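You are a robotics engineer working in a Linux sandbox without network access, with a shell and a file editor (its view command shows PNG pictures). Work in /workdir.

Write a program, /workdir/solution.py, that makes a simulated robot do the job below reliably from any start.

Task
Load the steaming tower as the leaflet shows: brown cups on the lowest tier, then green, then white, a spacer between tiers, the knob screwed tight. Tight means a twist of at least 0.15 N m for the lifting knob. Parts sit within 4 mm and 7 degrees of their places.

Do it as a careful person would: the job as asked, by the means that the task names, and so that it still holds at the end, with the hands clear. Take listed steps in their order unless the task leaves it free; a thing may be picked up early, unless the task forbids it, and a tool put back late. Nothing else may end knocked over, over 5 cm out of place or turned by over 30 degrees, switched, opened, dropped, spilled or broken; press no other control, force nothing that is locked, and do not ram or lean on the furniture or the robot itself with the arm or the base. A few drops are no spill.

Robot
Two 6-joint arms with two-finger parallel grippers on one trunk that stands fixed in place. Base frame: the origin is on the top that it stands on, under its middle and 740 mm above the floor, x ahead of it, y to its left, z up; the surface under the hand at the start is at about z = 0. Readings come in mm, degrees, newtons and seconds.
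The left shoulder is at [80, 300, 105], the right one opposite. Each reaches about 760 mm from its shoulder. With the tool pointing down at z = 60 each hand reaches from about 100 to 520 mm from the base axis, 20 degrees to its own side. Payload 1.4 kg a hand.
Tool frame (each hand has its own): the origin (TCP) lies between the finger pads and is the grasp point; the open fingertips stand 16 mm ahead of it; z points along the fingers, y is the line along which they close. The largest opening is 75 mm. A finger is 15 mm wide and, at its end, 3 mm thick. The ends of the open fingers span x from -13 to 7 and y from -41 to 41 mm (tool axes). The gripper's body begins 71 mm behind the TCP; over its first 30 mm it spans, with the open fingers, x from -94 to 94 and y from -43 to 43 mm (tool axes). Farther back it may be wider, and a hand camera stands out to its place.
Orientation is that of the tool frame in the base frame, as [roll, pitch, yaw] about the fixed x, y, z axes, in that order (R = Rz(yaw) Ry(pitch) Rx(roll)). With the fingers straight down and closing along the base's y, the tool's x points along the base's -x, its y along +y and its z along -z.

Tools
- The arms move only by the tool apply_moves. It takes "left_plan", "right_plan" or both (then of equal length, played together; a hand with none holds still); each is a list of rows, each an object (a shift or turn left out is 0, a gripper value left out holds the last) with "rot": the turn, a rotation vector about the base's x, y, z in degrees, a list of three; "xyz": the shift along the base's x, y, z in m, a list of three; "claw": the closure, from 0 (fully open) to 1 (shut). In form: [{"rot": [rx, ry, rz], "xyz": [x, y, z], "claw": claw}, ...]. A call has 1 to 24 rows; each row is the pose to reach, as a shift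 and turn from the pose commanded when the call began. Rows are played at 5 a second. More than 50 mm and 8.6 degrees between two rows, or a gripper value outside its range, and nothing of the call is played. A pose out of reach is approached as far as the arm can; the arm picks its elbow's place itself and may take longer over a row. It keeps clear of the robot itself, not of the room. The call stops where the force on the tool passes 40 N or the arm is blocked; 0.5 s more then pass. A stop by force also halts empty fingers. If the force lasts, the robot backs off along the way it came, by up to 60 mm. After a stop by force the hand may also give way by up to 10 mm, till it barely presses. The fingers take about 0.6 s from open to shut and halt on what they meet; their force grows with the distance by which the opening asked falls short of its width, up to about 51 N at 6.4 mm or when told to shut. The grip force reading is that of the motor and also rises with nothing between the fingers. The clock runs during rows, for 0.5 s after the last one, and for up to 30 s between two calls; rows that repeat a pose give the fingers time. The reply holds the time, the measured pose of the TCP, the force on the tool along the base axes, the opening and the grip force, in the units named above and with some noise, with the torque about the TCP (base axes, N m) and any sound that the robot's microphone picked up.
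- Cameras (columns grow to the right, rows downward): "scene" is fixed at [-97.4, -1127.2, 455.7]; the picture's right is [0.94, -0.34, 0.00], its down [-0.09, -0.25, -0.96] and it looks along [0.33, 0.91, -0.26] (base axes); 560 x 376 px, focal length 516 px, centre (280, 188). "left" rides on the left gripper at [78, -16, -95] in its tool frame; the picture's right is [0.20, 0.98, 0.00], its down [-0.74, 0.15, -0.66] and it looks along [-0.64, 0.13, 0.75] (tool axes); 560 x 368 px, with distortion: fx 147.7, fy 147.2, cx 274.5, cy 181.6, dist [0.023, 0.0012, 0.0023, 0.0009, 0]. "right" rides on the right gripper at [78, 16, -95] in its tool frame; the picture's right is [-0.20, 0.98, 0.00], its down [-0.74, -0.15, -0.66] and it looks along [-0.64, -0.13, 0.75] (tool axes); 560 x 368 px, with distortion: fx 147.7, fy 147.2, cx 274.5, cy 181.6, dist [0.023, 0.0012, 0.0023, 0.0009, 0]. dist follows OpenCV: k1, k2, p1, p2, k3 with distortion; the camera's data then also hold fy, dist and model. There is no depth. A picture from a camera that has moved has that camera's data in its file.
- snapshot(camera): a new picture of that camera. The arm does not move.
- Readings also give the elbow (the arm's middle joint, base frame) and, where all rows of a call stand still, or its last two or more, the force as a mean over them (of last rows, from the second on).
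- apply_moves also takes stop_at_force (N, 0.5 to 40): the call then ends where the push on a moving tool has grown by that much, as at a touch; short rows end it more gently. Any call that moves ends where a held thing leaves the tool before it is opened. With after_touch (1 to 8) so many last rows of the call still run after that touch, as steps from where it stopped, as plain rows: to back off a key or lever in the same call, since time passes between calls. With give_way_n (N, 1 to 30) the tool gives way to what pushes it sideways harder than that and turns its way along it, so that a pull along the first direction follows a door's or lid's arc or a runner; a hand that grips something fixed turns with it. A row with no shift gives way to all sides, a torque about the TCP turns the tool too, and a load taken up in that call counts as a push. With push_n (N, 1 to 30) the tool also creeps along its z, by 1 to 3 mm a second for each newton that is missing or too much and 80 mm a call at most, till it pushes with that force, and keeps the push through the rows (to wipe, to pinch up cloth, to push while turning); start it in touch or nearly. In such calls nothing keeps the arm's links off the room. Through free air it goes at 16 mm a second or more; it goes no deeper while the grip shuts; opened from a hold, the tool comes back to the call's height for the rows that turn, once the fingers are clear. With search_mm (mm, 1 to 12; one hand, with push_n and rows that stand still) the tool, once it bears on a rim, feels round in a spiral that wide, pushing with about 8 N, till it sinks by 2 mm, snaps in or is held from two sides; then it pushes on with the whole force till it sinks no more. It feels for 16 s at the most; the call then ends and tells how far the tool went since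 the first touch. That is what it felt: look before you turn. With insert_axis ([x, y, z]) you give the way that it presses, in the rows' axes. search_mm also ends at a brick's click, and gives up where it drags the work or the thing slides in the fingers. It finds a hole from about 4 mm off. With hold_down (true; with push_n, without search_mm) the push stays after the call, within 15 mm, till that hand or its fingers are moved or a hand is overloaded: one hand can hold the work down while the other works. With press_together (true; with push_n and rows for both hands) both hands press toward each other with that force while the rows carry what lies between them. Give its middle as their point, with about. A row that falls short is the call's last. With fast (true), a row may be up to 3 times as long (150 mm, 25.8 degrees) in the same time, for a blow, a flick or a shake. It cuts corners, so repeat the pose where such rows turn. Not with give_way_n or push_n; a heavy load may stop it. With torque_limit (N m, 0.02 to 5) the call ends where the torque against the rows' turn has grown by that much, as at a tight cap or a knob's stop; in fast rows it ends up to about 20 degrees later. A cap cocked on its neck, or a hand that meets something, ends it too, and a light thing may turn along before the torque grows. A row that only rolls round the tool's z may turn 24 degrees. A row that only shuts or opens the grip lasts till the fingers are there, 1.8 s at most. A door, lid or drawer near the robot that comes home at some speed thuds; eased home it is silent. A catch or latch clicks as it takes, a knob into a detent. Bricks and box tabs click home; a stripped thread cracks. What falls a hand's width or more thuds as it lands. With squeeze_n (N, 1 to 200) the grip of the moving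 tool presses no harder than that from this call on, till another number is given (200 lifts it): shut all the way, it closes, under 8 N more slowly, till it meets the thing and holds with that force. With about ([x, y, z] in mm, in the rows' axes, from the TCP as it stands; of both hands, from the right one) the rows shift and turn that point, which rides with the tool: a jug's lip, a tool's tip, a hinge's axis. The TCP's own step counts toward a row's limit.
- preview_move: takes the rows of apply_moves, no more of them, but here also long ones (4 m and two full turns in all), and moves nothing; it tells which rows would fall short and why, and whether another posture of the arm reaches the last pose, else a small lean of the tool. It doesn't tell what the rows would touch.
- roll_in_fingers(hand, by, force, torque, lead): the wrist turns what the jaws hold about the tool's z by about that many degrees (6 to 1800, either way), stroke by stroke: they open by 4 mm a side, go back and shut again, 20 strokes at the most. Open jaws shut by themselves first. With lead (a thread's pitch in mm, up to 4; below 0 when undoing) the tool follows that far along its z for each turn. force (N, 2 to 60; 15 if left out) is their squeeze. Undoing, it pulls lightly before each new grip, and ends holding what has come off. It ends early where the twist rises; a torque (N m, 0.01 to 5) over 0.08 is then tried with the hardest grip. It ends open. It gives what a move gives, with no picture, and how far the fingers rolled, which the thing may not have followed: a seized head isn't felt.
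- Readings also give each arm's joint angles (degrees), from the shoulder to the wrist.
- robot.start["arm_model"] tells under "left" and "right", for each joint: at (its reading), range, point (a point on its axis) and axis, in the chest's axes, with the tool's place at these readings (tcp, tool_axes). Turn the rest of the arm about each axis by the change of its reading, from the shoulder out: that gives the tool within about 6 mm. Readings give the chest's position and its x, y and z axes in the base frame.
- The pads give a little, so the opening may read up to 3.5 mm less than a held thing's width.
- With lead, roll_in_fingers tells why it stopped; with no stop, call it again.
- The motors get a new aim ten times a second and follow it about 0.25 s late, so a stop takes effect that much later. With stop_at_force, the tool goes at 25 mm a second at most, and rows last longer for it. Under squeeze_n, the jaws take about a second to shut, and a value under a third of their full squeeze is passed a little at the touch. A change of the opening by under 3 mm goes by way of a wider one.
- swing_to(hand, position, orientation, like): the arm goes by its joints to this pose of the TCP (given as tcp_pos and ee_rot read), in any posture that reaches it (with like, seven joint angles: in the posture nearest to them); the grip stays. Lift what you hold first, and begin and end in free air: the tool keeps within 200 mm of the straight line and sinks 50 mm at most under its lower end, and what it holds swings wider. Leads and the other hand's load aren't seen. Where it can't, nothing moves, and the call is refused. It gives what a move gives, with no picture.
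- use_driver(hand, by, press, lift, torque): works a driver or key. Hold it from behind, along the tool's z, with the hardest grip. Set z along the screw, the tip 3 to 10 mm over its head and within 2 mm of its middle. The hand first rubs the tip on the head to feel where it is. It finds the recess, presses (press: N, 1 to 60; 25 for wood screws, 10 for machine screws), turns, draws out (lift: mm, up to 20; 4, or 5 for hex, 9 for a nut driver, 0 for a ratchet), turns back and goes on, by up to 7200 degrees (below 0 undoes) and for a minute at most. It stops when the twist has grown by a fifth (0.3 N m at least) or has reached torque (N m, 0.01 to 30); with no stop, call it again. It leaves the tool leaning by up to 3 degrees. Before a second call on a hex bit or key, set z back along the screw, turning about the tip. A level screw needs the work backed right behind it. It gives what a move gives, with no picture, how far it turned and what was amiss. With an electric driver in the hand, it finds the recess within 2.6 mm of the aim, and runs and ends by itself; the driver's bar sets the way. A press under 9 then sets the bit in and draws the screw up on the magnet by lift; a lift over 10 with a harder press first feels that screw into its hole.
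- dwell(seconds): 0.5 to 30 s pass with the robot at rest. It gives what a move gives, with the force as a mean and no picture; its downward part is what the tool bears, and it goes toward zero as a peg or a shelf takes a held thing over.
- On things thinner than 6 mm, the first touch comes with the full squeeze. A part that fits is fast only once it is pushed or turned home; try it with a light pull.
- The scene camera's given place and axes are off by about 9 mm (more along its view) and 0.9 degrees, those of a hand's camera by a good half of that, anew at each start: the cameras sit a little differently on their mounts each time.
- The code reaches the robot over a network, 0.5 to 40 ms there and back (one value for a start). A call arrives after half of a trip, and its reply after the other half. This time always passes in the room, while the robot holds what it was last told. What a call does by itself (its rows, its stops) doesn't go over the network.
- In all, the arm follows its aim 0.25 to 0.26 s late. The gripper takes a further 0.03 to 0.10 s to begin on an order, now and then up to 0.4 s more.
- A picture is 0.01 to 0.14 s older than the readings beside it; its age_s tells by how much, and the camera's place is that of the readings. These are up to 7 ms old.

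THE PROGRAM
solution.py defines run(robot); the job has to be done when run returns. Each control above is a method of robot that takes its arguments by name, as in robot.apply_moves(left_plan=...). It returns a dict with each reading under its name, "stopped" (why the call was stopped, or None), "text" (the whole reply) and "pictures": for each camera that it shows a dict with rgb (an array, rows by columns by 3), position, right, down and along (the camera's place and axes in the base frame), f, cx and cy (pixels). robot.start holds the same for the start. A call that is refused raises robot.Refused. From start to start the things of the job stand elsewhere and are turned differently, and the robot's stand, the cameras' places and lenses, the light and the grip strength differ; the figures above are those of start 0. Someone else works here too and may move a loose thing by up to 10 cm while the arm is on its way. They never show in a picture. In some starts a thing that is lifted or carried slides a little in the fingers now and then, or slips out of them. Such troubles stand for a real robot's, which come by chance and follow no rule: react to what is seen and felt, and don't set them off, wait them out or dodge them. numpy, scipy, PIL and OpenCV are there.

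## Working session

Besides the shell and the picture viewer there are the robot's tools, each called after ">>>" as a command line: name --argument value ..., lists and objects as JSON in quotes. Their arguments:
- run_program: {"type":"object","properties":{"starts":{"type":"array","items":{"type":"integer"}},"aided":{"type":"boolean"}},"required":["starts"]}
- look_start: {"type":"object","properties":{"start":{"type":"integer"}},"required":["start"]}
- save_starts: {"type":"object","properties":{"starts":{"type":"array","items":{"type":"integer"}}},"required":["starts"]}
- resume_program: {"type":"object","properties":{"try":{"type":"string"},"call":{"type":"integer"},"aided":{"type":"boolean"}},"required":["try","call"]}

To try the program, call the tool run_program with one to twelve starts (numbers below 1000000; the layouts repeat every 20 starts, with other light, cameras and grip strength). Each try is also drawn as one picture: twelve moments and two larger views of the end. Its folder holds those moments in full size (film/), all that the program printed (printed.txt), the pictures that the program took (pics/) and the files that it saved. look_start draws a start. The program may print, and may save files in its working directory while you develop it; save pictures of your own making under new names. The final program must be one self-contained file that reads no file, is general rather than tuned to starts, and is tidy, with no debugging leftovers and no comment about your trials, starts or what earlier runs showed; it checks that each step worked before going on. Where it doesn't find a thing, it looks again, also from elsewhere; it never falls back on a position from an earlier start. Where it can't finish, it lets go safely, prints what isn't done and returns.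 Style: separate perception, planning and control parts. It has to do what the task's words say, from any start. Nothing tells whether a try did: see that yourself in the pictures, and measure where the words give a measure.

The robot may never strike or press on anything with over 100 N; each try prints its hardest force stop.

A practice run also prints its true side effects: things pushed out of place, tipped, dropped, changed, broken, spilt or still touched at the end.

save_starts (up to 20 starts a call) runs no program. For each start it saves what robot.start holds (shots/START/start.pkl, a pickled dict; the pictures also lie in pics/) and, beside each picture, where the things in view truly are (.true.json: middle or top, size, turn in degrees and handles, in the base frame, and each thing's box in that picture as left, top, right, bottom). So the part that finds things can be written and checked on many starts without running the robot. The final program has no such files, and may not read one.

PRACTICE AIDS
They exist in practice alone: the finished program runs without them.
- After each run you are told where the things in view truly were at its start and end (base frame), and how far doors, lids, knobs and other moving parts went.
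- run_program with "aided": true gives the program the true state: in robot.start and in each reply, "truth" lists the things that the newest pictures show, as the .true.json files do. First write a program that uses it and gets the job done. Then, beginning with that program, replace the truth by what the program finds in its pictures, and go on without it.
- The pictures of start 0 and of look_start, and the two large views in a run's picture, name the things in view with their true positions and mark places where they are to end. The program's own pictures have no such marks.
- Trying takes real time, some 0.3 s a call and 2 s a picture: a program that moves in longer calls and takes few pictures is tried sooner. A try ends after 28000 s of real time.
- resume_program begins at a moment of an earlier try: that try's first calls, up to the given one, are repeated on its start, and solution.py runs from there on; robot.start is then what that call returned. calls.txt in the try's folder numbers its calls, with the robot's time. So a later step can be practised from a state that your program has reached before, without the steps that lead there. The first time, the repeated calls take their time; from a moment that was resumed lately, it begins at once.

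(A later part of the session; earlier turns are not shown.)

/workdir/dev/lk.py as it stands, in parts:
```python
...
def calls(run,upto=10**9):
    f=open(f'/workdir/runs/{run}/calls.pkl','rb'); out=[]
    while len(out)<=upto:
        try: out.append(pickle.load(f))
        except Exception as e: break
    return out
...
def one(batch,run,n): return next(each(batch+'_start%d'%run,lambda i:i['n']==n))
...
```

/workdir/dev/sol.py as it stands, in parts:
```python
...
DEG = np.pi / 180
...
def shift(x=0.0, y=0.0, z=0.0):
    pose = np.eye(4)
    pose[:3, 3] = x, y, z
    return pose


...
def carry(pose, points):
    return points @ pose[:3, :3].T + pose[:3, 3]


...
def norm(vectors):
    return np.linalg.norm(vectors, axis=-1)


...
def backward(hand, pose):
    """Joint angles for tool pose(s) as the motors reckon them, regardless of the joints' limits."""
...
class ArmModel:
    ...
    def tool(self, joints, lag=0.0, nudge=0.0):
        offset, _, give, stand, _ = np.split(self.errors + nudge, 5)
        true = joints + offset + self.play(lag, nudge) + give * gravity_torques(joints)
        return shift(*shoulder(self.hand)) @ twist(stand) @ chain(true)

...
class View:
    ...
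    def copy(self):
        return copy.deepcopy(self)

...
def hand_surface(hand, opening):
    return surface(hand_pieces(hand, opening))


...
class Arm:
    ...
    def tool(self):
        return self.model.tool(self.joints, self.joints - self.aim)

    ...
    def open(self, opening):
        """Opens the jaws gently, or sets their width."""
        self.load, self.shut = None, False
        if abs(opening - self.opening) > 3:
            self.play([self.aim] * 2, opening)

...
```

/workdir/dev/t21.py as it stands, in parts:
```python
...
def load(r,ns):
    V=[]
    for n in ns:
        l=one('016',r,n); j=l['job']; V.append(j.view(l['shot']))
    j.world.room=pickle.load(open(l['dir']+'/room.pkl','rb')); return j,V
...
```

```bash
cd /workdir/dev; cat > t36.py <<'EOF'
from lk import *
out=pickle.load(open('reach.pkl','rb'))
def feats(h,T,w):
    loc=hand_surface(h,4*round(w/4)); P=carry(T,loc); r=[]
    for c in ((60,300),(60,-300)):
        d=norm(P[:,:2]-c); 
        r.append([d[P[:,2]<top].min(initial=999) for top in (40,60,80,100,120,150,200,260)]+[norm(T[:2,3]-c)]+list(loc[np.maximum(d-40,P[:,2]-130).argmin()]))
    return np.array(min(r,key=lambda x:x[7]))
np.set_printoptions(precision=0)
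rows=[]
for d,n,h,T,w,t,k in out:
    if min(norm(T[:2,3]-c) for c in ((60,300),(60,-300)))<220:
        f=feats(h,T,w); bad=bool(t) and 'body' in t[0]
        if bad and k<6 or not t and (f[5]<66 or f[3]<85): rows.append((bad,d,n,h,T[:3,3],f,backward(h,T)/DEG))
for b in (True,False):
    last=[]
    for r in rows:
        if r[0]==b and all(norm(l-r[4])>6 for l in last): print(*r); last.append(r[4])
EOF
python t36.py
```

```text
True 014_start112 278 left [ 148. -153.   36.] [135. 120. 107. 101. 101. 101. 101. 101. 171. -54.  58. -70.] [-85.  45.  62.  76.  -2. 109.]
True 014_start115 220 right [ 135. -393.   42.] [105. 103. 102. 102. 101.  58.  58.  58. 119.  90.   5. -86.] [-53. -23. 142.  61.   4.  20.]
True 014_start115 227 right [ 136. -394.   34.] [106. 104. 103. 102.  58.  58.  58.  58. 121.  90.   5. -86.] [-53. -23. 143.  59.   4.  20.]
True 014_start123 244 right [ 141. -348.   60.] [999.  77.  74.  74.  73.  55.  52.  52.  95.  90.   5. -86.] [-38. -32. 142.  69.   2.  23.]
True 014_start123 247 right [ 144. -348.   49.] [ 79.  76.  75.  75.  74.  54.  54.  54.  97.  82.   3. -94.] [-38. -30. 144.  66.   1.  23.]
True 014_start123 254 right [ 147. -351.   43.] [  83.   79.   78.   78.   77.   56.   56.   56.  101.   73.    2. -102.] [-38. -30. 145.  64.   1.  23.]
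True 016_start159 322 right [ 163. -287.   72.] [999.  77.  73.  71.  68.  65.  65.  65. 104.   8. -60. -70.] [ -5. -31. 139.  72.   1.  34.]
True 018_start1009 107 right [ 134. -455.   58.] [ 999.   99.   75.   75.   75.   75.   75.   75.  172.  101.   34. -105.] [-92. -39. 150.  51. -41. -58.]
True 018_start205 293 left [ 127. -188.   70.] [999.  93.  86.  83.  77.  71.  71.  71. 130. -45.  60. -64.] [-83.  51.  44.  85.  10. 111.]
True 018_start205 295 left [ 127. -183.   60.] [999.  91.  90.  82.  77.  73.  73.  73. 134. -45.  60. -64.] [-83.  50.  46.  84.  11. 111.]
True 018_start205 320 left [ 123. -192.   57.] [157.  82.  81.  72.  67.  64.  64.  64. 125. -54. -60. -65.] [-81.  52.  45.  71.  -3. -32.]
False 013_start102 347 right [ 156. -372.   44.] [ 102.   98.   96.   95.   94.   63.   62.   62.  119.   86.    4. -108.] [-45. -26. 143.  61.  -0.  21.]
False 013_start102 348 right [ 156. -372.   29.] [  99.   98.   96.   95.   63.   62.   62.   62.  120.   87.    5. -122.] [-45. -25. 146.  57.  -0.  21.]
False 013_start105 246 left [ 125. -188.   51.] [104. 104. 100.  97.  95.  63.  61.  61. 130.  92. -32. -95.] [-77.  50.  51.  76.   1. -94.]
False 013_start105 247 left [ 125. -189.   42.] [103.  99.  97.  97.  95.  60.  60.  60. 129.  96. -33. -99.] [-77.  50.  53.  74.   1. -94.]
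False 013_start106 155 left [245. 272.  27.] [ 174.  170.  166.   82.   70.   70.   70.   70.  187.  106.   -9. -105.] [ -8. -17. 141.  45.  -1.  -8.]
False 013_start107 392 right [ 193. -323.   45.] [ 122.  120.  119.  118.  118.   64.   64.   64.  135.  106.    9. -105.] [-13. -19. 139.  60.   3.  18.]
False 013_start107 394 right [ 193. -324.   27.] [ 119.  118.  118.  118.   68.   65.   65.   65.  135.  106.    9. -105.] [-13. -17. 142.  55.   3.  19.]
False 013_start107 395 right [ 199. -324.   31.] [ 124.  123.  121.  120.   69.   66.   66.   66.  141.  106.    9. -105.] [-13. -19. 142.  55.   3.  19.]
False 013_start109 162 left [211. 290.  29.] [ 135.  127.  117.   74.   71.   71.   71.   71.  152.   87.   -5. -122.] [ -3. -31. 148.  48.  -6. -24.]
False 013_start110 333 left [230. 308.  40.] [ 154.  148.  146.  139.   77.   62.   62.   62.  170.  101.  -34. -105.] [ -2. -16. 137.  54.   1.  26.]
False 013_start110 334 left [231. 308.  24.] [ 150.  147.  141.  139.   63.   63.   63.   63.  172.  101.  -34. -105.] [ -2. -15. 140.  49.   2.  26.]
False 013_start110 398 right [ 174. -298.   48.] [ 97.  95.  95.  95.  95.  61.  61.  61. 114.  90.   5. -86.] [ -7. -23. 141.  64.  -0.  20.]
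False 013_start110 399 right [ 175. -296.   32.] [ 95.  94.  94.  94.  94.  63.  63.  63. 115.  90.   5. -86.] [ -7. -21. 144.  60.  -0.  21.]
False 014_start112 226 left [218. 264.  27.] [ 147.  140.  135.   81.   76.   76.   76.   76.  162.  106.   -9. -105.] [-15. -23. 144.  48.  -8. -22.]
False 014_start113 227 right [ 179. -276.   48.] [105. 103. 103. 103. 103.  64.  64.  64. 122.  90.   5. -86.] [  5. -21. 140.  63.   1.  20.]
False 014_start113 228 right [ 178. -275.   30.] [102. 102. 102. 102.  65.  65.  65.  65. 120.  90.   5. -86.] [  6. -19. 143.  59.   1.  20.]
False 014_start115 219 right [ 136. -394.   47.] [108. 105. 104. 103. 102.  59.  59.  59. 121.  90.   5. -86.] [-53. -24. 141.  62.   4.  20.]
False 014_start115 229 right [ 136. -394.   34.] [107. 105. 103. 102.  58.  58.  58.  58. 121.  90.   5. -86.] [-53. -23. 144.  59.   4.  20.]
False 014_start116 233 right [ 162. -303.   74.] [999.  78.  77.  72.  70.  69.  69.  69. 102.   8. -56. -55.] [-16. -30. 138.  72.  -1.  29.]
False 014_start116 236 right [ 163. -302.   48.] [ 77.  74.  70.  70.  69.  69.  69.  69. 103.   8. -60. -55.] [-15. -28. 143.  66.  -1.  30.]
False 014_start116 237 right [ 164. -302.   32.] [ 75.  73.  71.  70.  70.  70.  70.  70. 104.   8. -60. -55.] [-16. -27. 146.  62.  -1.  30.]
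False 014_start116 329 left [258. 315.  21.] [ 179.  175.  169.   81.   75.   75.   75.   75.  199.  101.  -34. -105.] [  3. -13. 139.  43.   3.  19.]
False 014_start117 213 left [248. 265.  61.] [ 999.  186.  179.  171.   78.   64.   64.   64.  192.  106.   -9. -105.] [-11. -24. 138.  49.  -2.  -7.]
False 014_start117 216 left [249. 265.  37.] [ 186.  177.  170.   78.   65.   65.   65.   65.  192.  106.   -9. -105.] [-11. -23. 143.  42.  -2.  -7.]
False 014_start117 217 left [248. 266.  21.] [ 177.  169.   77.   63.   63.   63.   63.   63.  191.  106.   -9. -105.] [-11. -22. 146.  38.  -2.  -7.]
False 014_start118 204 right [ 202. -400.   48.] [ 172.  170.  168.  168.  164.   65.   65.   65.  174.  106.    9. -105.] [-35. -11. 132.  57.   1.   1.]
False 014_start118 206 right [ 200. -401.   32.] [ 169.  168.  167.  164.   80.   64.   64.   64.  173.  106.    9. -105.] [-35. -10. 135.  53.   1.   0.]
False 014_start120 238 right [ 175. -285.   48.] [  99.   95.   92.   92.   90.   61.   61.   61.  116.   87.    5. -104.] [ -0. -28. 143.  63.   0.  22.]
False 014_start120 239 right [ 175. -285.   32.] [  95.   93.   91.   90.   61.   60.   60.   60.  116.   87.    5. -122.] [ -0. -27. 146.  58.   1.  22.]
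False 014_start120 343 left [234. 259.  30.] [ 171.  169.  167.  165.   78.   66.   66.   66.  179.  106.   -9. -105.] [-12. -12. 137.  50.   0.  -3.]
False 014_start123 241 right [ 142. -348.   74.] [999.  79.  77.  74.  73.  73.  52.  52.  95.  90.   5. -86.] [-38. -32. 139.  72.   2.  23.]
False 014_start123 246 right [ 144. -348.   49.] [ 79.  76.  75.  75.  74.  54.  54.  54.  97.  82.   3. -94.] [-38. -30. 144.  66.   1.  23.]
False 014_start123 256 right [ 147. -351.   43.] [  85.   81.   79.   78.   77.   56.   56.   56.  101.   73.    2. -102.] [-38. -30. 145.  64.   1.  23.]
False 014_start123 258 right [ 147. -349.   87.] [999. 999.  85.  81.  80.  76.  57.  57. 100.   8. -50. -70.] [-38. -31. 136.  75.   1.  24.]
False 014_start128 320 left [151. 211.  79.] [999. 999. 114. 107. 100.  63.  62.  62. 127.  84.  -4. -92.] [-43. -35. 138.  66.  -6. -25.]
False 014_start128 322 left [154. 209.  44.] [ 117.  110.  105.   99.   65.   64.   64.   64.  130.   85.   -4. -120.] [-43. -34. 146.  57.  -6. -25.]
False 014_start128 323 left [153. 210.  28.] [ 113.  105.   99.   64.   63.   63.   63.   63.  129.   85.   -4. -120.] [-43. -34. 149.  53.  -6. -25.]
False 014_start128 327 left [153. 212.  73.] [999. 120. 115. 107. 100.  63.  62.  62. 128.  80.  -3. -96.] [-42. -35. 140.  64.  -5. -25.]
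False 015_start131 233 right [ 223. -357.   48.] [ 170.  168.  167.  166.  162.   64.   64.   64.  173.  106.    9. -105.] [-20. -12. 133.  57.   0.   2.]
False 015_start131 234 right [ 223. -355.   29.] [ 168.  166.  166.  163.   76.   65.   65.   65.  172.  106.    9. -105.] [-19.  -9. 135.  53.   0.   2.]
False 015_start132 254 left [229. 265. 148.] [ 999.  999.  999.   73.   69.   68.   68.   37.  173.   87.   -5. -122.] [-56. -63. 146.  55. -56. -42.]
False 015_start134 235 left [150. 125. 109.] [ 999.  999.  999.  202.  183.   53.   53.   53.  197.  106.   -9. -105.] [-64. -44. 140.  46.  -3.  -5.]
False 015_start135 195 right [ 147. -395.  116.] [ 999.  999.  999.  999.   63.   59.   56.   40.  128.   71.    1. -104.] [-13. -56. 141.  72.  37.  52.]
False 015_start135 304 right [ 140. -159.  119.] [ 999.  999.  999.   73.   68.   68.   68.   36.  163.   80.    3. -114.] [ 93. -61. 147.  57.  42.  42.]
False 016_start140 225 left [235. 259.  73.] [ 999.  176.  168.  163.  156.   62.   62.   62.  179.  106.   -9. -105.] [-13. -26. 136.  54.  -3. -11.]
False 016_start140 228 left [233. 259.  48.] [ 172.  163.  157.  152.   65.   61.   61.   61.  177.  106.   -9. -105.] [-13. -25. 141.  49.  -3. -11.]
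False 016_start140 284 right [ 234. -308.   47.] [ 171.  169.  167.  166.  163.   63.   63.   63.  174.  106.    9. -105.] [ -1. -12. 133.  56.   1.  -2.]
False 016_start140 285 right [ 235. -307.   32.] [ 170.  169.  167.  164.   75.   63.   63.   63.  175.  106.    9. -105.] [ -1. -11. 136.  52.   1.  -2.]
False 016_start155 283 right [116. 213. 100.] [999. 999. 999.  81.  80.  77.  72.  72. 103.   8.  42. -55.] [80. 55. 30. 85.  2. 84.]
False 016_start155 999 right [104. 214. 105.] [999. 999. 999.  66.  66.  61.  55.  55.  97.   8.  42. -19.] [81. 53. 33. 83.  2. 84.]
False 016_start159 318 right [ 168. -286.   84.] [999. 999.  79.  76.  73.  70.  70.  70. 109.   8. -60. -55.] [ -5. -29. 135.  74.   1.  35.]
False 016_start159 338 right [ 163. -288.   68.] [999.  88.  83.  76.  76.  71.  71.  71. 104.   8. -42. -70.] [ -6. -31. 140.  71.   1.  34.]
False 016_start159 339 right [ 163. -288.   79.] [999. 999.  84.  80.  76.  71.  71.  71. 104.   8. -42. -70.] [ -6. -31. 138.  73.   1.  34.]
False 016_start159 449 right [ 163. -283.   85.] [999. 999.  85.  82.  77.  74.  54.  53. 104.   8.  42. -55.] [ 33. -24. 135.  77.   6. -32.]
False 016_start159 461 right [ 158. -292.   68.] [999.  77.  74.  74.  72.  70.  70.  70.  98.   8. -42. -55.] [-27. -17. 138.  75. -10.  34.]
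False 016_start159 462 right [ 164. -293.   66.] [999.  69.  66.  66.  64.  64.  64.  64. 104.   8. -58. -55.] [-27. -17. 138.  74. -10.  34.]
False 016_start159 464 right [ 160. -294.   43.] [ 65.  63.  62.  62.  62.  62.  62.  62. 100.   8. -50. -35.] [-27. -14. 142.  68.  -9.  34.]
False 016_start159 468 right [ 156. -292.   28.] [ 58.  58.  58.  58.  58.  58.  58.  58.  96.   8. -50. -35.] [-28. -12. 145.  65.  -9.  34.]
False 016_start159 471 right [ 153. -288.   32.] [ 63.  63.  61.  60.  60.  60.  60.  60.  94.   8. -50. -55.] [-26. -13. 145.  66.  -9.  35.]
False 016_start159 473 right [ 155. -288.   76.] [999. 120.  65.  65.  62.  61.  61.  61.  96.   8. -50. -55.] [-26. -18. 137.  78.  -9.  35.]
False 018_start1009 104 right [ 134. -456.   59.] [ 999.  104.   76.   76.   76.   76.   76.   76.  172.  101.   34. -105.] [-92. -39. 150.  51. -40. -59.]
False 018_start1009 115 right [ 134. -456.   79.] [ 999.  999.  104.   76.   76.   76.   76.   76.  173.  101.   34. -105.] [-92. -40. 146.  55. -40. -58.]
False 018_start203 323 right [ 142. -349.   40.] [ 77.  77.  77.  77.  77.  77.  54.  54.  95.  90.   5. -86.] [-44.  -2. 136.  69.  -5.   8.]
False 018_start203 325 right [ 141. -349.   24.] [ 77.  77.  77.  77.  77.  57.  55.  55.  95.  90.   5. -86.] [-44.  -0. 138.  65.  -5.   9.]
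False 018_start203 326 right [ 143. -350.   31.] [ 78.  78.  78.  78.  78.  58.  55.  55.  97.  90.   5. -86.] [-44.  -1. 137.  67.  -5.   9.]
False 018_start205 291 left [ 130. -191.   78.] [999. 160.  86.  85.  76.  70.  70.  70. 129. -54.  60. -65.] [-83.  50.  42.  85.  11. 111.]
```

```bash
cd /workdir/dev; cat > t37.py <<'EOF'
from lk import *
np.set_printoptions(precision=1)
def chainlog(run,h,a,b):
    C=calls(run,b); cmd=None
    for n,(name,kw,r) in enumerate(C):
        if name=='swing_to' and kw['hand']==h:
            cmd=shift(*kw['position']); cmd[:3,:3]=Rotation.from_euler('xyz',kw['orientation'],degrees=True).as_matrix()
        elif name=='apply_moves' and h+'_plan' in kw:
            row=kw[h+'_plan'][-1]; cmd=cmd.copy(); cmd[:3,3]+=np.array(row.get('xyz',0))*1000; cmd[:3,:3]=Rotation.from_rotvec(row.get('rot',[0,0,0]),degrees=True).as_matrix()@cmd[:3,:3]
        else: continue
        T=shift(*r[h+'_tcp_pos']); T[:3,:3]=Rotation.from_euler('xyz',r[h+'_ee_rot'],degrees=True).as_matrix()
        if n>=a: print(n,name,cmd[:3,3],backward(h,cmd)/DEG,T[:3,3],backward(h,T)/DEG,r[h+'_wrist_force'],[l[-90:] for l in r['text'].split('\n') if 'reach' in l])
if __name__=='__main__': chainlog(sys.argv[1],sys.argv[2],int(sys.argv[3]),int(sys.argv[4]))
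EOF
python t37.py 018_start205 left 132 160; python t37.py 014_start124 left 185 193
```

```text
136 apply_moves [415.3 -97.4  70.2] [ -43.2   58.2   31.5   84.3    2.1 -112.4] [ 426.4 -100.4   81. ] [ -42.7   57.8   30.2   82.7    1.7 -111.9] [-4.4, 3.8, -2.1] []
137 apply_moves [415.3 -97.4  70.2] [ -43.2   58.2   31.5   84.3    2.1 -112.4] [ 428.1 -100.9   82.1] [ -42.6   57.6   30.5   82.2    1.6 -111.9] [-1.8, 0.8, -0.2] ["1 (row 1: the arm can't take that pose from this posture; short by 0.0 mm and 3.0 degrees)"]
138 swing_to [ 427.6 -100.    84.4] [ -42.6   57.2   30.6   82.4    1.7 -111.9] [ 428.6 -100.7   82.4] [ -42.6   57.7   30.1   82.4    1.6 -111.9] [2.0, -1.0, 0.8] []
140 apply_moves [416.  -87.7  41.6] [ -42.1   61.9   30.4   85.7    2.9 -111.2] [428.7 -99.2  55.6] [ -42.4   61.    29.6   82.5    2.  -111.8] [-0.1, 0.2, 0.7] []
141 apply_moves [408.8 -96.   45.7] [ -43.3   62.1   29.2   86.4    2.7 -111.5] [ 425.3 -104.2   58.1] [ -43.    60.7   29.6   82.2    2.  -111.9] [-2.2, 2.6, -0.7] []
142 apply_moves [411.2 -91.8  43.9] [ -43.4   62.1   29.2   86.6    0.8 -111.4] [ 425.5 -103.6   53. ] [ -43.    61.5   29.1   82.5    1.7 -111.8] [1.1, -0.7, 0.0] []
143 apply_moves [411.3 -91.   46.3] [ -43.4   62.    28.8   87.1    0.6 -111.6] [ 428.6 -105.3   57.3] [ -43.    61.6   28.1   82.4    1.5 -111.8] [0.6, -1.1, 1.8] []
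144 apply_moves [ 422.3 -101.9   80.1] [ -43.4   58.4   28.9   83.9    0.8 -111.7] [ 427.7 -104.6   78. ] [ -43.    58.5   29.6   82.1    1.4 -111.9] [-1.9, 1.2, -0.9] []
146 apply_moves [415.4 -94.  101.1] [-47.1  54.4  30.8  71.    3.    1.3] [418.4 -93.9 102.6] [-46.5  54.   31.5  70.1   4.    0.6] [-0.2, 1.1, -0.5] []
147 apply_moves [415.1 -89.1  88.1] [-54.5  52.3  39.9  79.8  -7.5 109.2] [413.7 -88.5  72.5] [-54.9  54.5  39.3  80.3  -8.6 108.7] [4.0, -5.1, 0.9] []
149 apply_moves [415.5 -88.2  65.3] [-54.5  50.4  48.7  72.6  -7.7 108.9] [412.9 -88.3  50.1] [-54.9  52.5  48.1  73.2  -8.4 108.6] [2.0, -4.8, 0.1] []
150 apply_moves [415.6 -90.7  68.5] [-54.7  50.2  48.4  72.4  -8.2 108.8] [414.1 -90.1  52.4] [-54.9  52.2  48.2  72.6  -8.4 108.6] [2.9, -5.5, 0.7] []
151 apply_moves [413.9 -89.2  42.3] [-54.6  51.2  52.3  69.1  -7.6 108.8] [412.7 -88.9  36.8] [-54.9  52.4  51.2  70.   -8.3 108.6] [2.4, -4.2, 0.6] []
152 apply_moves [415.  -90.3  44.3] [-54.8  51.4  51.7  69.1  -8.1 107.8] [413.1 -89.3  36.3] [-54.9  52.4  51.4  69.7  -8.3 108.3] [2.2, -2.3, -0.4] []
154 apply_moves [415.  -90.3  44.3] [-54.8  51.4  51.7  69.1  -8.1 107.8] [413.9 -90.6  36.5] [-54.9  52.4  51.5  69.2  -8.3 108.4] [2.0, -2.8, 0.2] []
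156 apply_moves [414.  -85.8  76.5] [-54.5  54.9  37.3  82.1  -7.8 107.8] [412.7 -87.3  83.5] [-54.8  53.8  38.   81.7  -8.2 108.4] [-2.4, 4.9, -2.2] []
158 apply_moves [167.4 168.5 103.2] [-74.9 -27.6 132.4  73.1  -9.   85.4] [165.9 167.  100.9] [-74.8 -27.3 132.5  72.8  -8.3  86. ] [-0.4, 0.2, -0.5] []
159 apply_moves [184.1 188.1  99.4] [-56.6 -11.5 122.4  74.5  -4.8  39.7] [184.5 188.7  96.8] [-57.2 -11.8 123.3  73.7  -5.5  40.4] [-1.2, 0.9, -1.7] []
160 apply_moves [203.5 210.3  99.6] [-31.3  -5.1 117.2  75.9   1.2   1.7] [203.3 212.3  97.3] [-31.6  -5.7 118.1  75.1   0.5   2.7] [-1.6, 0.3, -1.4] []
185 apply_moves [335.  -47.  119.3] [-53.5  31.4  65.3  66.3 -13.  -31.9] [333.4 -44.5 125.7] [-53.5  30.5  65.4  67.  -13.2 -32.2] [-0.3, -0.2, -1.3] []
187 apply_moves [338.2 -47.2  93.4] [-53.   26.3  79.8  51.9 -12.5 -31.9] [333.9 -44.2  80. ] [-53.4  28.7  78.6  54.2 -13.  -32.3] [2.1, -4.0, 0.3] []
189 apply_moves [338.2 -47.2  93.4] [-53.   26.3  79.8  51.9 -12.5 -31.9] [333.4 -44.5  79.4] [-53.5  28.8  78.6  54.2 -13.1 -32.3] [0.6, -0.1, -0.7] ["1 (row 1: the arm can't take that pose from this posture; short by 0.0 mm and 3.0 degrees)"]
190 swing_to [334.1 -44.1  79.7] [-53.4  28.8  78.6  54.2 -13.1 -32.2] [333.7 -44.3  79.3] [-53.5  28.8  78.6  54.2 -13.1 -32.2] [0.5, 0.5, -0.1] []
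191 apply_moves [335.2 -43.6 142.4] [-52.9  31.   60.8  70.7 -12.4 -32.8] [333.4 -42.6 146.3] [-53.3  29.8  61.8  70.1 -13.1 -32.2] [-2.9, 3.8, -1.8] []
193 apply_moves [205.7 461.4 185.8] [47.8 -4.8 94.7 85.7 -0.3 -0.8] [200.7 455.8 183.2] [47.3 -5.3 95.9 86.4 -1.2 -1.7] [-0.7, -0.6, -2.9] []
```

```bash
cd /workdir/dev; cat > t38.py <<'EOF'
from lk import *
l=one('018',205,139); j=l['job']; print(j.models['left'].errors[:6]/DEG, j.arms['left'].tool[:3,3], j.arms['right'].tool[:3,3], j.arms['left'].bias/DEG, j.arms['left'].drag/DEG)
C=calls('018_start205',140); print(C[0][2]['arm_model']['left']); print(C[140][2]['text'])
out=pickle.load(open('reach.pkl','rb'))
import collections
mx=collections.defaultdict(list)
for d,n,h,T,w,t,k in out:
    q=backward(h,T)/DEG
    if d=='018_start205' and h=='left' and q[3]>81: print(n,q.round(1))
EOF
python t38.py
```

```text
[-0.36  0.07  0.05  2.88 -0.87  1.22] [429.96 -93.25  73.57] [ 198.29 -463.95  184.4 ] [ 0.05 -0.37  0.18  0.18  0.05 -0.07] [ 0.09  0.05 -0.25 -0.2   0.1  -0.07]
{'at': [0.65, 25.11, 0.0, 76.2, 79.24, 89.01, 0.87], 'range': [[-148.0, 173.0], [-88.0, 118.0], [0.0, 0.0], [2.0, 175.0], [-88.0, 88.0], [2.0, 178.0], [-118.0, 118.0]], 'point': [[60.0, 300.0, -40.9], [80.0, 299.7, 0.0], [80.0, 299.7, 0.0], [192.0, 298.5, 239.1], [444.0, 295.6, 249.9], [482.8, 295.2, 175.5], [443.0, 295.0, 140.6]], 'axis': [[0.0, 0.0, -1.0], [0.0113, 0.9999, 0.0], [0.0, 0.0, 0.0], [0.0113, 0.9999, 0.0], [0.0113, 0.9999, 0.0], [0.9999, -0.0113, -0.0095], [0.0097, 0.0172, 0.9998]], 'slides': [False, False, False, False, False, False, False], 'tcp': [397.7, 292.6, 10.1], 'tool_axes': [[-0.9999, -0.0038, 0.0098], [-0.004, 0.9998, -0.0172], [-0.0097, -0.0172, -0.9998]]}
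time_s: 229.0
left_tcp_pos: [428.7, -99.2, 55.6]
left_ee_rot: [-174.3, -4.4, -110.9]
left_wrist_force: [-0.1, 0.2, 0.7]
left_mean force: [-1.32, 0.86, -0.01]
left_torque: [-0.07, -0.1, 0.02]
left_width: 69.8
left_grasp_force: 0.0
left_joint angles: [42.4, 60.8, 0.0, 29.9, 82.3, 88.0, 111.8]
left_elbow: [245.2, 131.1, 234.5]
right_tcp_pos: [197.1, -470.7, 184.3]
right_ee_rot: [-179.9, 3.1, 130.2]
right_wrist_force: [-1.5, 2.0, -2.1]
right_mean force: [-1.32, 1.46, -2.18]
right_torque: [-0.03, -0.01, 0.0]
right_width: 63.7
right_grasp_force: 0.1
right_joint angles: [-51.0, -3.4, 0.0, 93.8, 86.5, 90.0, -1.2]
right_elbow: [61.8, -303.3, 368.0]
left joints allow a turn about the tool's z of: [0.0, 0.0]
chest position: [-0.0, -0.1, 105.1]
chest axes: [[1.0, 0.0, 0.0], [0.0, 1.0, 0.0], [0.0, 0.0, 1.0]]
2 [ 69.   -0.5  91.8  86.8   0.4 -65.8]
4 [ 34.2  -1.3  91.3  86.4   0.8 -66.4]
6 [ -0.8  -0.6  91.9  86.1   0.7 -66.1]
8 [-35.4  -0.6  91.2  86.4   0.7 -65.7]
10 [-60.1  25.3  58.8  85.5   0.1  -0.1]
12 [-30.1  25.6  58.   86.   -0.1   0.4]
14 [ 0.1 26.4 57.1 85.9 -0.2  0.2]
16 [30.  26.4 58.  86.4 -0.3  0.1]
18 [ 1.6  4.1 86.8 86.6 -0.4 66.3]
20 [-33.6   3.5  87.   86.6  -0.1  66.3]
22 [-68.7   3.8  87.3  86.4  -0.3  66.3]
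24 [-40.2  -4.6  94.8  86.6  -0.2  -0. ]
26 [ 5.  -4.5 94.6 86.5 -0.4  0.9]
28 [49.7 -3.9 94.5 86.3 -0.4 -0.1]
60 [-21.8 -15.4 104.   86.7   0.5  -2.4]
72 [-41.7  19.3  71.1  86.4   1.1   1.1]
83 [51.9 -3.4 94.  86.4  0.2  0.9]
136 [ -42.7   57.8   30.2   82.7    1.7 -111.9]
137 [ -42.6   57.6   30.5   82.2    1.6 -111.9]
140 [ -42.4   61.    29.6   82.5    2.  -111.8]
141 [ -43.    60.7   29.6   82.2    2.  -111.9]
142 [ -43.    61.5   29.1   82.5    1.7 -111.8]
143 [ -43.    61.6   28.1   82.4    1.5 -111.8]
144 [ -43.    58.5   29.6   82.1    1.4 -111.9]
156 [-54.8  53.8  38.   81.7  -8.2 108.4]
207 [-10.5 -19.5 101.9  86.4   0.3 -13.3]
209 [-28.   10.5  79.6  81.5  -0.2 -17.3]
222 [-47.5  29.5  55.6  85.8   2.7  50. ]
253 [-41.5  22.   67.   85.9   1.3   0. ]
264 [52.2 -3.2 93.9 86.1  0.5  0.8]
289 [-26.8  11.2  77.9  84.9   5.7  56.6]
290 [-83.   50.5  41.8  85.8  10.6 110.4]
291 [-83.1  50.4  42.1  85.2  10.6 110.7]
293 [-83.3  50.5  43.7  84.7  10.5 110.6]
295 [-83.3  50.4  46.2  83.7  10.6 110.6]
297 [-83.3  50.5  45.8  83.9  10.6 110.6]
299 [-83.3  50.4  46.   83.8  10.6 110.6]
301 [-83.3  50.4  46.   83.8  10.6 110.6]
303 [-83.3  50.6  45.8  83.9  10.6 110.6]
305 [-83.2  50.5  45.5  84.1  10.6 110.6]
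308 [-84.6  45.5  30.   84.3   6.2  55.8]
311 [-77.5  54.1  38.5  84.4   1.  -87.4]
313 [-77.5  52.2  38.6  84.2   0.9 -87.4]
315 [-79.8  56.1  30.3  82.7  -3.3 -49.1]
335 [-34.2  28.3  53.9  86.    0.  -19.6]
336 [52.7 -3.2 93.9 85.8  0.2  1.5]
361 [-8.9 13.9 77.2 85.8 -7.  59.1]
375 [-41.6  23.8  67.1  86.  -11.9  51.7]
377 [-24.5  13.2  80.1  86.1  -4.9   3.3]
387 [ -7.8  10.4  84.   85.6  11.1 -41.1]
389 [-24.2  19.2  69.7  86.2   2.1  15.5]
390 [-33.   19.4  69.   85.9   0.7  81.1]
392 [-16.8  16.9  72.2  86.7  -0.   21.8]
395 [-12.6  -6.5  98.   85.8   1.1 -81.3]
397 [-12.5  -6.5  98.   85.7   1.  -81.3]
399 [51.9 -3.7 93.8 86.2  0.   0.3]
```

```bash
cd /workdir/runs; grep -B6 -A12 "not seen on its seat" 018_start205/log.txt | cut -c1-150; grep -A32 -m1 -B3 "spacer is not where" 018_start1012/log.txt | cut -c1-150;  grep -B9 "out of reach with" 018_start20*/log.txt | cut -c1-190
```

```text
[380 590]   glide z90.5 miss [ 1.1  0.8 -0.2] [ 0.4 -0.4  0.1] F [1.1 0.5 0.4] w 51.0
[381 592]   glide z90.5 miss [ 0.1 -0.6 -0.2] [ 0.4 -0.4 -0.2] F [ 1.1  0.6 -0.3] w 51.0
[382 593]   glide z82.5 miss [ 0.1  0.2 -0.1] [ 0.6  0.8 -0.3] F [-1.5 -0.6  0.9] w 51.0
[383 593]   hold [-0.9  0.2  8.7] d [-0.3  0.1  2.4] [-0. -0. -0.] w 51.0
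[385 595]   glide z117.0 miss [0.7 0.5 5.6] [ 0.5 -1.1 -0.3] F [-0.3 -0.8 -1.6] w 64.1
[386 595]   track 68 [-0.4  0.3 -0.1]
[386 595] HITCH in place the green cup is not seen on its seat
[386 595] RECOVER
[387 597]   glide z170.0 miss [4.5 1.1 3. ] [-1.9 -6.2 -0.2] F [ 0.1 -0.9 -1.5] w 64.1
[388 597]   track 64 [ 0.9 -0.1 -0. ]
[388 597] SEARCH green cup []
[391 604]   track 64 [ 1.5 -0.4  0.1]
[394 612]   track 35 [ 0.1  0.2 -0.2]
[396 615]   track 56 [-0.7  0.3  0.2]
[396 615] INSPECTED [331.9 203.6  75.3] 3
[396 615] FOUND None
[396 615] RECOVER
[397 616]   glide z179.7 miss [ 0.2  0.5 -0.2] [ 0.1 -0.   0.1] F [ 0.9 -0.2  0.3] w 64.1
[398 616]   track 69 [ 0.3  0.7 -0.1]
[444 734] PLAN spacer left cost 3 [217.9 260.5] tilt 5 seat [ 0.   0.  82.7] spot None
[450 748]   track 58 [ 0.3 -1.3  0.3]
[452 750]   track 42 [ 0.3 -1.  -0.3]
[452 750] HITCH in confirm the spacer is not where it was
[452 750] RECOVER
[453 751]   glide z80.0 miss [ 1.3 -0.5  1.1] [-0.2 -0.6  0. ] F [-0.2 -0.3 -1.4] w 42.5
[454 751]   track 51 [-0.5 -0.2  0. ]
[454 751] PLAN spacer left cost 3 [218.7 261.3] tilt 10 seat [ 0.   0.  82.7] spot None
[456 757]   track 36 [ 0.3 -2.5 -0.4]
[458 758]   track 30 [0.3 0.7 0.4]
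[458 758] HITCH in confirm the spacer is not where it was
[458 758] RECOVER
[459 760]   glide z80.0 miss [ 1.8 -0.4  0.7] [ 0.1 -0.3 -0.1] F [ 0.   0.6 -1.6] w 42.5
[460 760]   track 34 [ 0.3 -0.4 -0.1]
[460 760] PLAN spacer left cost 4 [218.6 259.3] tilt 5 seat [ 0.   0.  82.7] spot None
[463 768]   track 21 [-0.8  4.   0.3]
[465 769]   track 16 [ 1.  -0.6  0.6]
[465 769] HITCH in confirm the spacer is not where it was
[465 769] RECOVER
[466 771]   glide z80.0 miss [0.  0.  0.3] [-0.  -0.4  0. ] F [ 0.1  0.6 -1.7] w 42.5
[467 771]   track 18 [-0.9 -0.1 -0.3]
[467 771] SEARCH spacer [1]
[470 780]   track 46 [-1.4 -1.2 -0.7]
[472 784]   track 60 [ 1.  -0.4  0.4]
[474 788]   track 27 [-0.2  0.8 -0.1]
[474 788] INSPECTED [218.6 259.3  26. ] 3
[474 788] FOUND None
[474 788] PLAN spacer left cost 4 [216.6 259.9] tilt 5 seat [ 0.   0.  82.7] spot None
[477 797]   track 50 [-0.5 -1.1 -0.2]
[479 798]   track 38 [ 0.3 -1.3  0.1]
[480 800]   glide z45.9 miss [ 0.3 -0.3 -0.2] [ 0.2  0.1 -0.2] F [-0.4 -0.6  1. ] w 42.5
[481 802]   glide z29.9 miss [ 0.7 -0.6  0.1] [ 0.2 -0.2 -0. ] F [0.3 0.1 0.6] w 42.5
[483 804]   closed 20.2 26.2
[485 806]   glide z74.5 miss [-0.5  0.4  0.1] [-0. -0.  0.] F [-0.1  0.  -1.8] w 20.2
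[486 806]   hold [-2.1 -0.   3.7] d [ 0. -0. -0.] [-0. -0. -0.] w 20.2
[488 810]   hold [-2.1 -0.   3.7] d [ 0. -0.  0.] [0. 0. 0.] w 20.2
018_start205/log.txt-[221 346]   track 32 [0.4 1.1 0.3]
018_start205/log.txt-[221 346] PLACED tier [('tower ', -0.2, -0.2, 66.0, -87.0, 0), ('tier s', -1.2, -0.2, 46.0, -125.0, 0), ('cup ti', -1.2, -0.2, 68.0, -177.0, 0)]
018_start205/log.txt-[221 346] PLAN green cup left cost 12 [336.3 -84.7] tilt 0 seat [50.  0. 57.] spot None
018_start205/log.txt-[225 357]   track 0 [0. 0. 0.]
018_start205/log.txt-[226 359]   glide z47.5 miss [-0.5  1.  -3. ] [0.5 0.6 0.2] F [ 0.3 -0.1  0.8] w 69.9
018_start205/log.txt-[227 360]   glide z31.5 miss [-0.   0.5 -2.1] [ 0.2  0.5 -0. ] F [ 0.2 -0.6  1.1] w 69.9
018_start205/log.txt-[229 363]   closed 51.4 11.7
018_start205/log.txt-[231 364]   glide z72.8 miss [0.8 0.1 0.6] [-0.1  0.1  0.2] F [-2.7  4.2 -1.6] w 51.4
018_start205/log.txt-[232 364]   hold [-1.2  0.   1.7] d [ 0.   0.  -0.1] [ 0.  0. -0.] w 51.4
018_start205/log.txt:[232 364] HITCH in bring the green cup's place is out of reach with this grasp
--
018_start208/log.txt-[215 356]   track 0 [0. 0. 0.]
018_start208/log.txt-[216 357]   glide z47.5 miss [-1.3  0.9 -0.6] [-0.5  1.5 -0. ] F [-0.1 -0.2  1.2] w 70.1
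018_start208/log.txt-[217 359]   glide z31.5 miss [-2.1  1.8 -4.6] [-0.7  1.   0.1] F [ 5.4  0.8 -0.1] w 70.1
018_start208/log.txt-[218 360]   glide z31.5 miss [-1.7  0.7 -4.1] [-0.6  0.9  0. ] F [ 0.6  0.3 -1.3] w 70.1
018_start208/log.txt-[220 361]   glide z31.5 miss [-1.7  0.4 -4.4] [-1.   0.8  0.1] F [ 1.3  0.3 -0.7] w 70.1
018_start208/log.txt-[221 362]   glide z31.5 miss [-1.3  0.2 -4. ] [-1.   0.7  0. ] F [ 1.4  0.3 -1.3] w 70.1
018_start208/log.txt-[222 365]   closed 51.3 10.9
018_start208/log.txt-[224 367]   glide z72.7 miss [ 2.5 -0.8  2.9] [-0.  -0.2 -0.1] F [-5.5 -1.1 -1.8] w 51.3
018_start208/log.txt-[225 367]   hold [ 1.5 -0.2  1.9] d [ 0.1 -0.2 -0.2] [-0.  0. -0.] w 51.3
018_start208/log.txt:[225 367] HITCH in bring the brown cup's place is out of reach with this grasp
```

```bash
cd /workdir; wc -l src/*.py; cat src/10_head.py src/15_model.py
```

```text
   163 src/10_head.py
    67 src/15_model.py
   347 src/20_view.py
   447 src/30_calib.py
   142 src/35_fallen.py
   489 src/40_plan.py
   207 src/50_control.py
   465 src/60_job.py
  2327 total
"""Loads the steaming tower: cups, spacers and tiers in the leaflet's order, then the knob.

Lengths are in mm, angles in radians, poses are 4 x 4 matrices in the base frame.
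The file has five parts: models, perception, planning, control and the job itself.
"""
import collections
import contextlib
import copy
import functools
import itertools
from dataclasses import dataclass, field

import cv2
import numpy as np
from scipy import ndimage
from scipy.optimize import least_squares
from scipy.spatial import ConvexHull
from scipy.spatial.transform import Rotation

# ======================================================================================
# Models: geometry, the parts, the arms
# ======================================================================================

DEG = np.pi / 180
QUARTER = np.pi / 2
X, Y, Z = range(3)


def turn(axis, angle):
    """The pose (or array of poses) turned about a coordinate axis."""
    angle = np.asarray(angle, float)
    pose = np.zeros(angle.shape + (4, 4))
    i, j = (axis + 1) % 3, (axis + 2) % 3
    pose[..., axis, axis] = pose[..., 3, 3] = 1
    pose[..., i, i] = pose[..., j, j] = np.cos(angle)
    pose[..., j, i] = np.sin(angle)
    pose[..., i, j] = -pose[..., j, i]
    return pose


def shift(x=0.0, y=0.0, z=0.0):
    pose = np.eye(4)
    pose[:3, 3] = x, y, z
    return pose


def inverse(pose):
    return np.linalg.inv(pose)


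def carry(pose, points):
    return points @ pose[:3, :3].T + pose[:3, 3]


def twist(step):
    """The pose made of a shift and a rotation vector."""
    pose = shift(*step[:3])
    pose[:3, :3] = Rotation.from_rotvec(step[3:]).as_matrix()
    return pose


def gap(a, b):
    """The shift and rotation vector that lead from pose a to pose b, in a's axes."""
    between = inverse(a) @ b
    spin = Rotation.from_matrix(between[..., :3, :3]).as_rotvec()
    return np.concatenate([between[..., :3, 3], spin], axis=-1)


def norm(vectors):
    return np.linalg.norm(vectors, axis=-1)


def wrap(angle, period=2 * np.pi):
    return (angle + period / 2) % period - period / 2


def yaw_of(pose):
    return np.arctan2(pose[1, 0], pose[0, 0])


def lean_of(pose):
    return np.arccos(np.clip(pose[2, 2], -1, 1))


def upright(xy, z=0.0, yaw=0.0):
    return shift(xy[0], xy[1], z) @ turn(Z, yaw)


def compass(count, start=0.0):
    """Level unit vectors, evenly spread."""
    angles = start + np.arange(count) * 2 * np.pi / count
    return np.c_[np.cos(angles), np.sin(angles), np.zeros(count)]


# A part's frame lies on its axis, in the face that the camera measures: the rim of a cup
# or spacer, the top of the knob, the upper side of a disc. FACE is its height over the foot.
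CUPS = ("brown cup", "green cup", "white cup")
FACE = {**dict.fromkeys(CUPS, 26.0), "spacer": 26.0, "knob": 28.0, "tier": 3.3, "base": 19.3}
RADIUS = {**dict.fromkeys(CUPS, 26.0), "spacer": 10.0, "knob": 15.0, "tier": 82.0, "base": 82.0}
PROFILE = {**dict.fromkeys(CUPS, ((26, 0), (26, -14), (16, -26))), "spacer": ((10.2, 0), (10.2, -26)),    # (radius, height)
           "knob": ((10.2, 0), (14.7, -4), (14, -14), (10.2, -28)), "tier": ((82, 0), (82, -3.3))}
WEIGHT = {**dict.fromkeys(CUPS, 0.5), "spacer": 0.2, "knob": 0.2, "tier": 2.7}     # N
DISCS = ("tier", "base")
HOLES = 50 * compass(4)
HOLE_RADIUS, HUB_RADIUS = 22.0, 12.0
HUB_TOP, COLLAR_TOP, POST_TOP, STUD_TOP, SEATED_RIM = 13.7, 13.7, 94.5, 112.7, 14.0    # over a disc's face
THREAD_LENGTH, PITCH = 6.3, 1.0
TIGHT = 0.15    # N m beyond what it takes to turn the loose knob
TIER_PLAY = 5 * DEG
VENTS = np.vstack([radius * compass(4, QUARTER / 2 + aside)
                   for radius, aside in ((30, 0), (46, 0), (60, 0), (72, 0.11), (72, -0.11))])

SIDE = {"left": -1, "right": 1}
UPPER_ARM, FOREARM, WRIST, TOOL = (0, 0, 264), (-60, 0, 245), (0, 0, 74.03), (44, 0, 166.27)
SHOULDER_OFFSET = 20.0
JOINT_LOW = np.array([-140, -88, 28, -88, -88, -118]) * DEG
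JOINT_HIGH = np.array([140, 118, 175, 88, 88, 118]) * DEG
MOUNT = {"left": twist([78, -16, -95, -0.5995, -0.4896, 1.3038]),
         "right": twist([78, 16, -95, -0.5135, -0.6330, 1.6895])}


def shell(kind):
    """Rings of points on a part's surface."""
    return np.vstack([radius * compass(24) + [0, 0, z] for radius, z in PROFILE[kind]])


def shoulder(hand):
    return np.array([60.0, -300.0 * SIDE[hand], 105.0])


def chain(joints):
    """Tool pose(s) relative to the arm's first joint."""
    q = np.moveaxis(np.asarray(joints), -1, 0)
    return (turn(Z, q[0]) @ shift(SHOULDER_OFFSET) @ turn(Y, q[1]) @ shift(*UPPER_ARM)
            @ turn(Y, q[2]) @ shift(*FOREARM) @ turn(Y, q[3]) @ shift(*WRIST)
            @ turn(X, q[4]) @ turn(Z, q[5]) @ shift(*TOOL))


def forward(hand, joints):
    """Tool pose(s) as the motors reckon them."""
    return shift(*shoulder(hand)) @ chain(joints)


def backward(hand, pose):
    """Joint angles for tool pose(s) as the motors reckon them, regardless of the joints' limits."""
    wrist = (pose @ shift(*-np.array(TOOL)))[..., :3, 3] - shoulder(hand)
    swing = np.arctan2(wrist[..., 1], wrist[..., 0])
    rest = turn(Z, -swing) @ pose
    pitch = np.arctan2(rest[..., 0, 2], rest[..., 2, 2]) % (2 * np.pi)
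    out = norm(wrist[..., :2]) - SHOULDER_OFFSET - WRIST[2] * np.sin(pitch)
    up = wrist[..., 2] - WRIST[2] * np.cos(pitch)
    upper, fore = norm(UPPER_ARM), norm(FOREARM)
    cosine = (out ** 2 + up ** 2 - upper ** 2 - fore ** 2) / (2 * upper * fore)
    bend = np.arccos(np.clip(cosine, -1, 1))
    lift = np.arctan2(out, up) - np.arctan2(fore * np.sin(bend), upper + fore * cosine)
    elbow = bend + np.arctan2(-FOREARM[0], FOREARM[2])
    return np.stack([swing, lift, elbow, pitch - lift - elbow, -np.arcsin(rest[..., 1, 2]),
                     np.arctan2(rest[..., 1, 0], rest[..., 1, 1])], axis=-1)


def within_limits(joints, margin=0.0):
    return ((joints > JOINT_LOW + margin) & (joints < JOINT_HIGH - margin)).all(axis=-1)


def gravity_torques(joints):
    """Rough load of the arm's own weight on each joint, in N m."""
    pitch = np.cumsum(np.moveaxis(joints, -1, 0)[1:4], axis=0)
    hand = 1.3 * np.sin(pitch[2])
    fore = hand + 4.4 * np.sin(pitch[1] - 0.24)
    upper = fore + 7.8 * np.sin(pitch[0])
    return np.stack([0 * hand, upper, fore, hand, 0 * hand, 0 * hand], axis=-1)


class ArmModel:
    """Where an arm's tool and camera truly are, given its joint readings.

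    The errors are each joint's offset, its play and its give under load, then a twist of the
    arm's stand and a twist of the camera on its mount."""

    SPREAD = np.r_[np.r_[0.5, 0.7, 0.7, 2.5, 2.0, 2.5, [0.1] * 6, [0.15] * 6] * DEG,
                   10, 4, 3, np.r_[0.3, 1.2, 0.2] * DEG, 4, 4, 5, [0.5 * DEG] * 3]

    def __init__(self, hand, rest):
        self.hand = hand
        self.errors = np.zeros(len(self.SPREAD))
        self.expected = self.errors.copy()
        # The readings are truest at the rest posture: errors that move the TCP there are unlikely.
        drift = np.array([(self.tool(rest, nudge=1e-5 * unit) - self.tool(rest))[:3, 3] / 1e-5
                          for unit in np.eye(len(self.SPREAD))])
        self.certainty = np.diag(self.SPREAD ** -2.0) + drift @ drift.T

    def play(self, lag, nudge=0.0):
        return (self.errors + nudge)[6:12] * np.tanh(lag / (0.2 * DEG))

    def tool(self, joints, lag=0.0, nudge=0.0):
        offset, _, give, stand, _ = np.split(self.errors + nudge, 5)
        true = joints + offset + self.play(lag, nudge) + give * gravity_torques(joints)
        return shift(*shoulder(self.hand)) @ twist(stand) @ chain(true)

    def mount(self, nudge=0.0):
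        return MOUNT[self.hand] @ twist((self.errors + nudge)[-6:])

    def camera(self, joints, lag=0.0, nudge=0.0):
        return self.tool(joints, lag, nudge) @ self.mount(nudge)

    def joints(self, pose):
        """The joint readings at which the tool truly has the given pose(s)."""
        offset, _, give, stand, _ = np.split(self.errors, 5)
        foot = shift(*shoulder(self.hand))
        joints = backward(self.hand, foot @ inverse(foot @ twist(stand)) @ pose) - offset
        return joints - give * gravity_torques(joints - give * gravity_torques(joints))


def box(xs, ys, zs):
    return np.array(list(itertools.product(xs, ys, zs)), float)


def hand_pieces(hand, opening):
    """Corners of the convex pieces of a hand in its tool frame; the camera's own come last."""
    half, side = opening / 2, SIDE[hand]
    neck = box((-30, 7.5), (0, 8), [-15])
    finger = [np.r_[box((-5, 5), (0, 3), [16]), neck], np.r_[neck, box((-75, 7.5), (0, 24), [-55])],
              box((-94, 7.5), (0, 24), (-57, -70))]
    pieces = [(piece + [0, half, 0]) * [1, way, 1] for way in (-1, 1) for piece in finger]
    pieces += [box((-94, 7.5), (-38, 38), (-61, -71)), box((-86, -2), (-46, 46), (-71, -90))]
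    pieces += [np.vstack([31 * compass(12) + [-TOOL[0], 0, z] for z in (-98, -195)])]
    pieces += [carry(MOUNT[hand], box((-13, 13), (-13, 13), (-25, 0)))]
    pieces += [np.r_[box([-15], (-6, 6), (-112, -124)), box([85], 16 * side + np.r_[-6, 6], (-98, -110))]]
    return pieces
```

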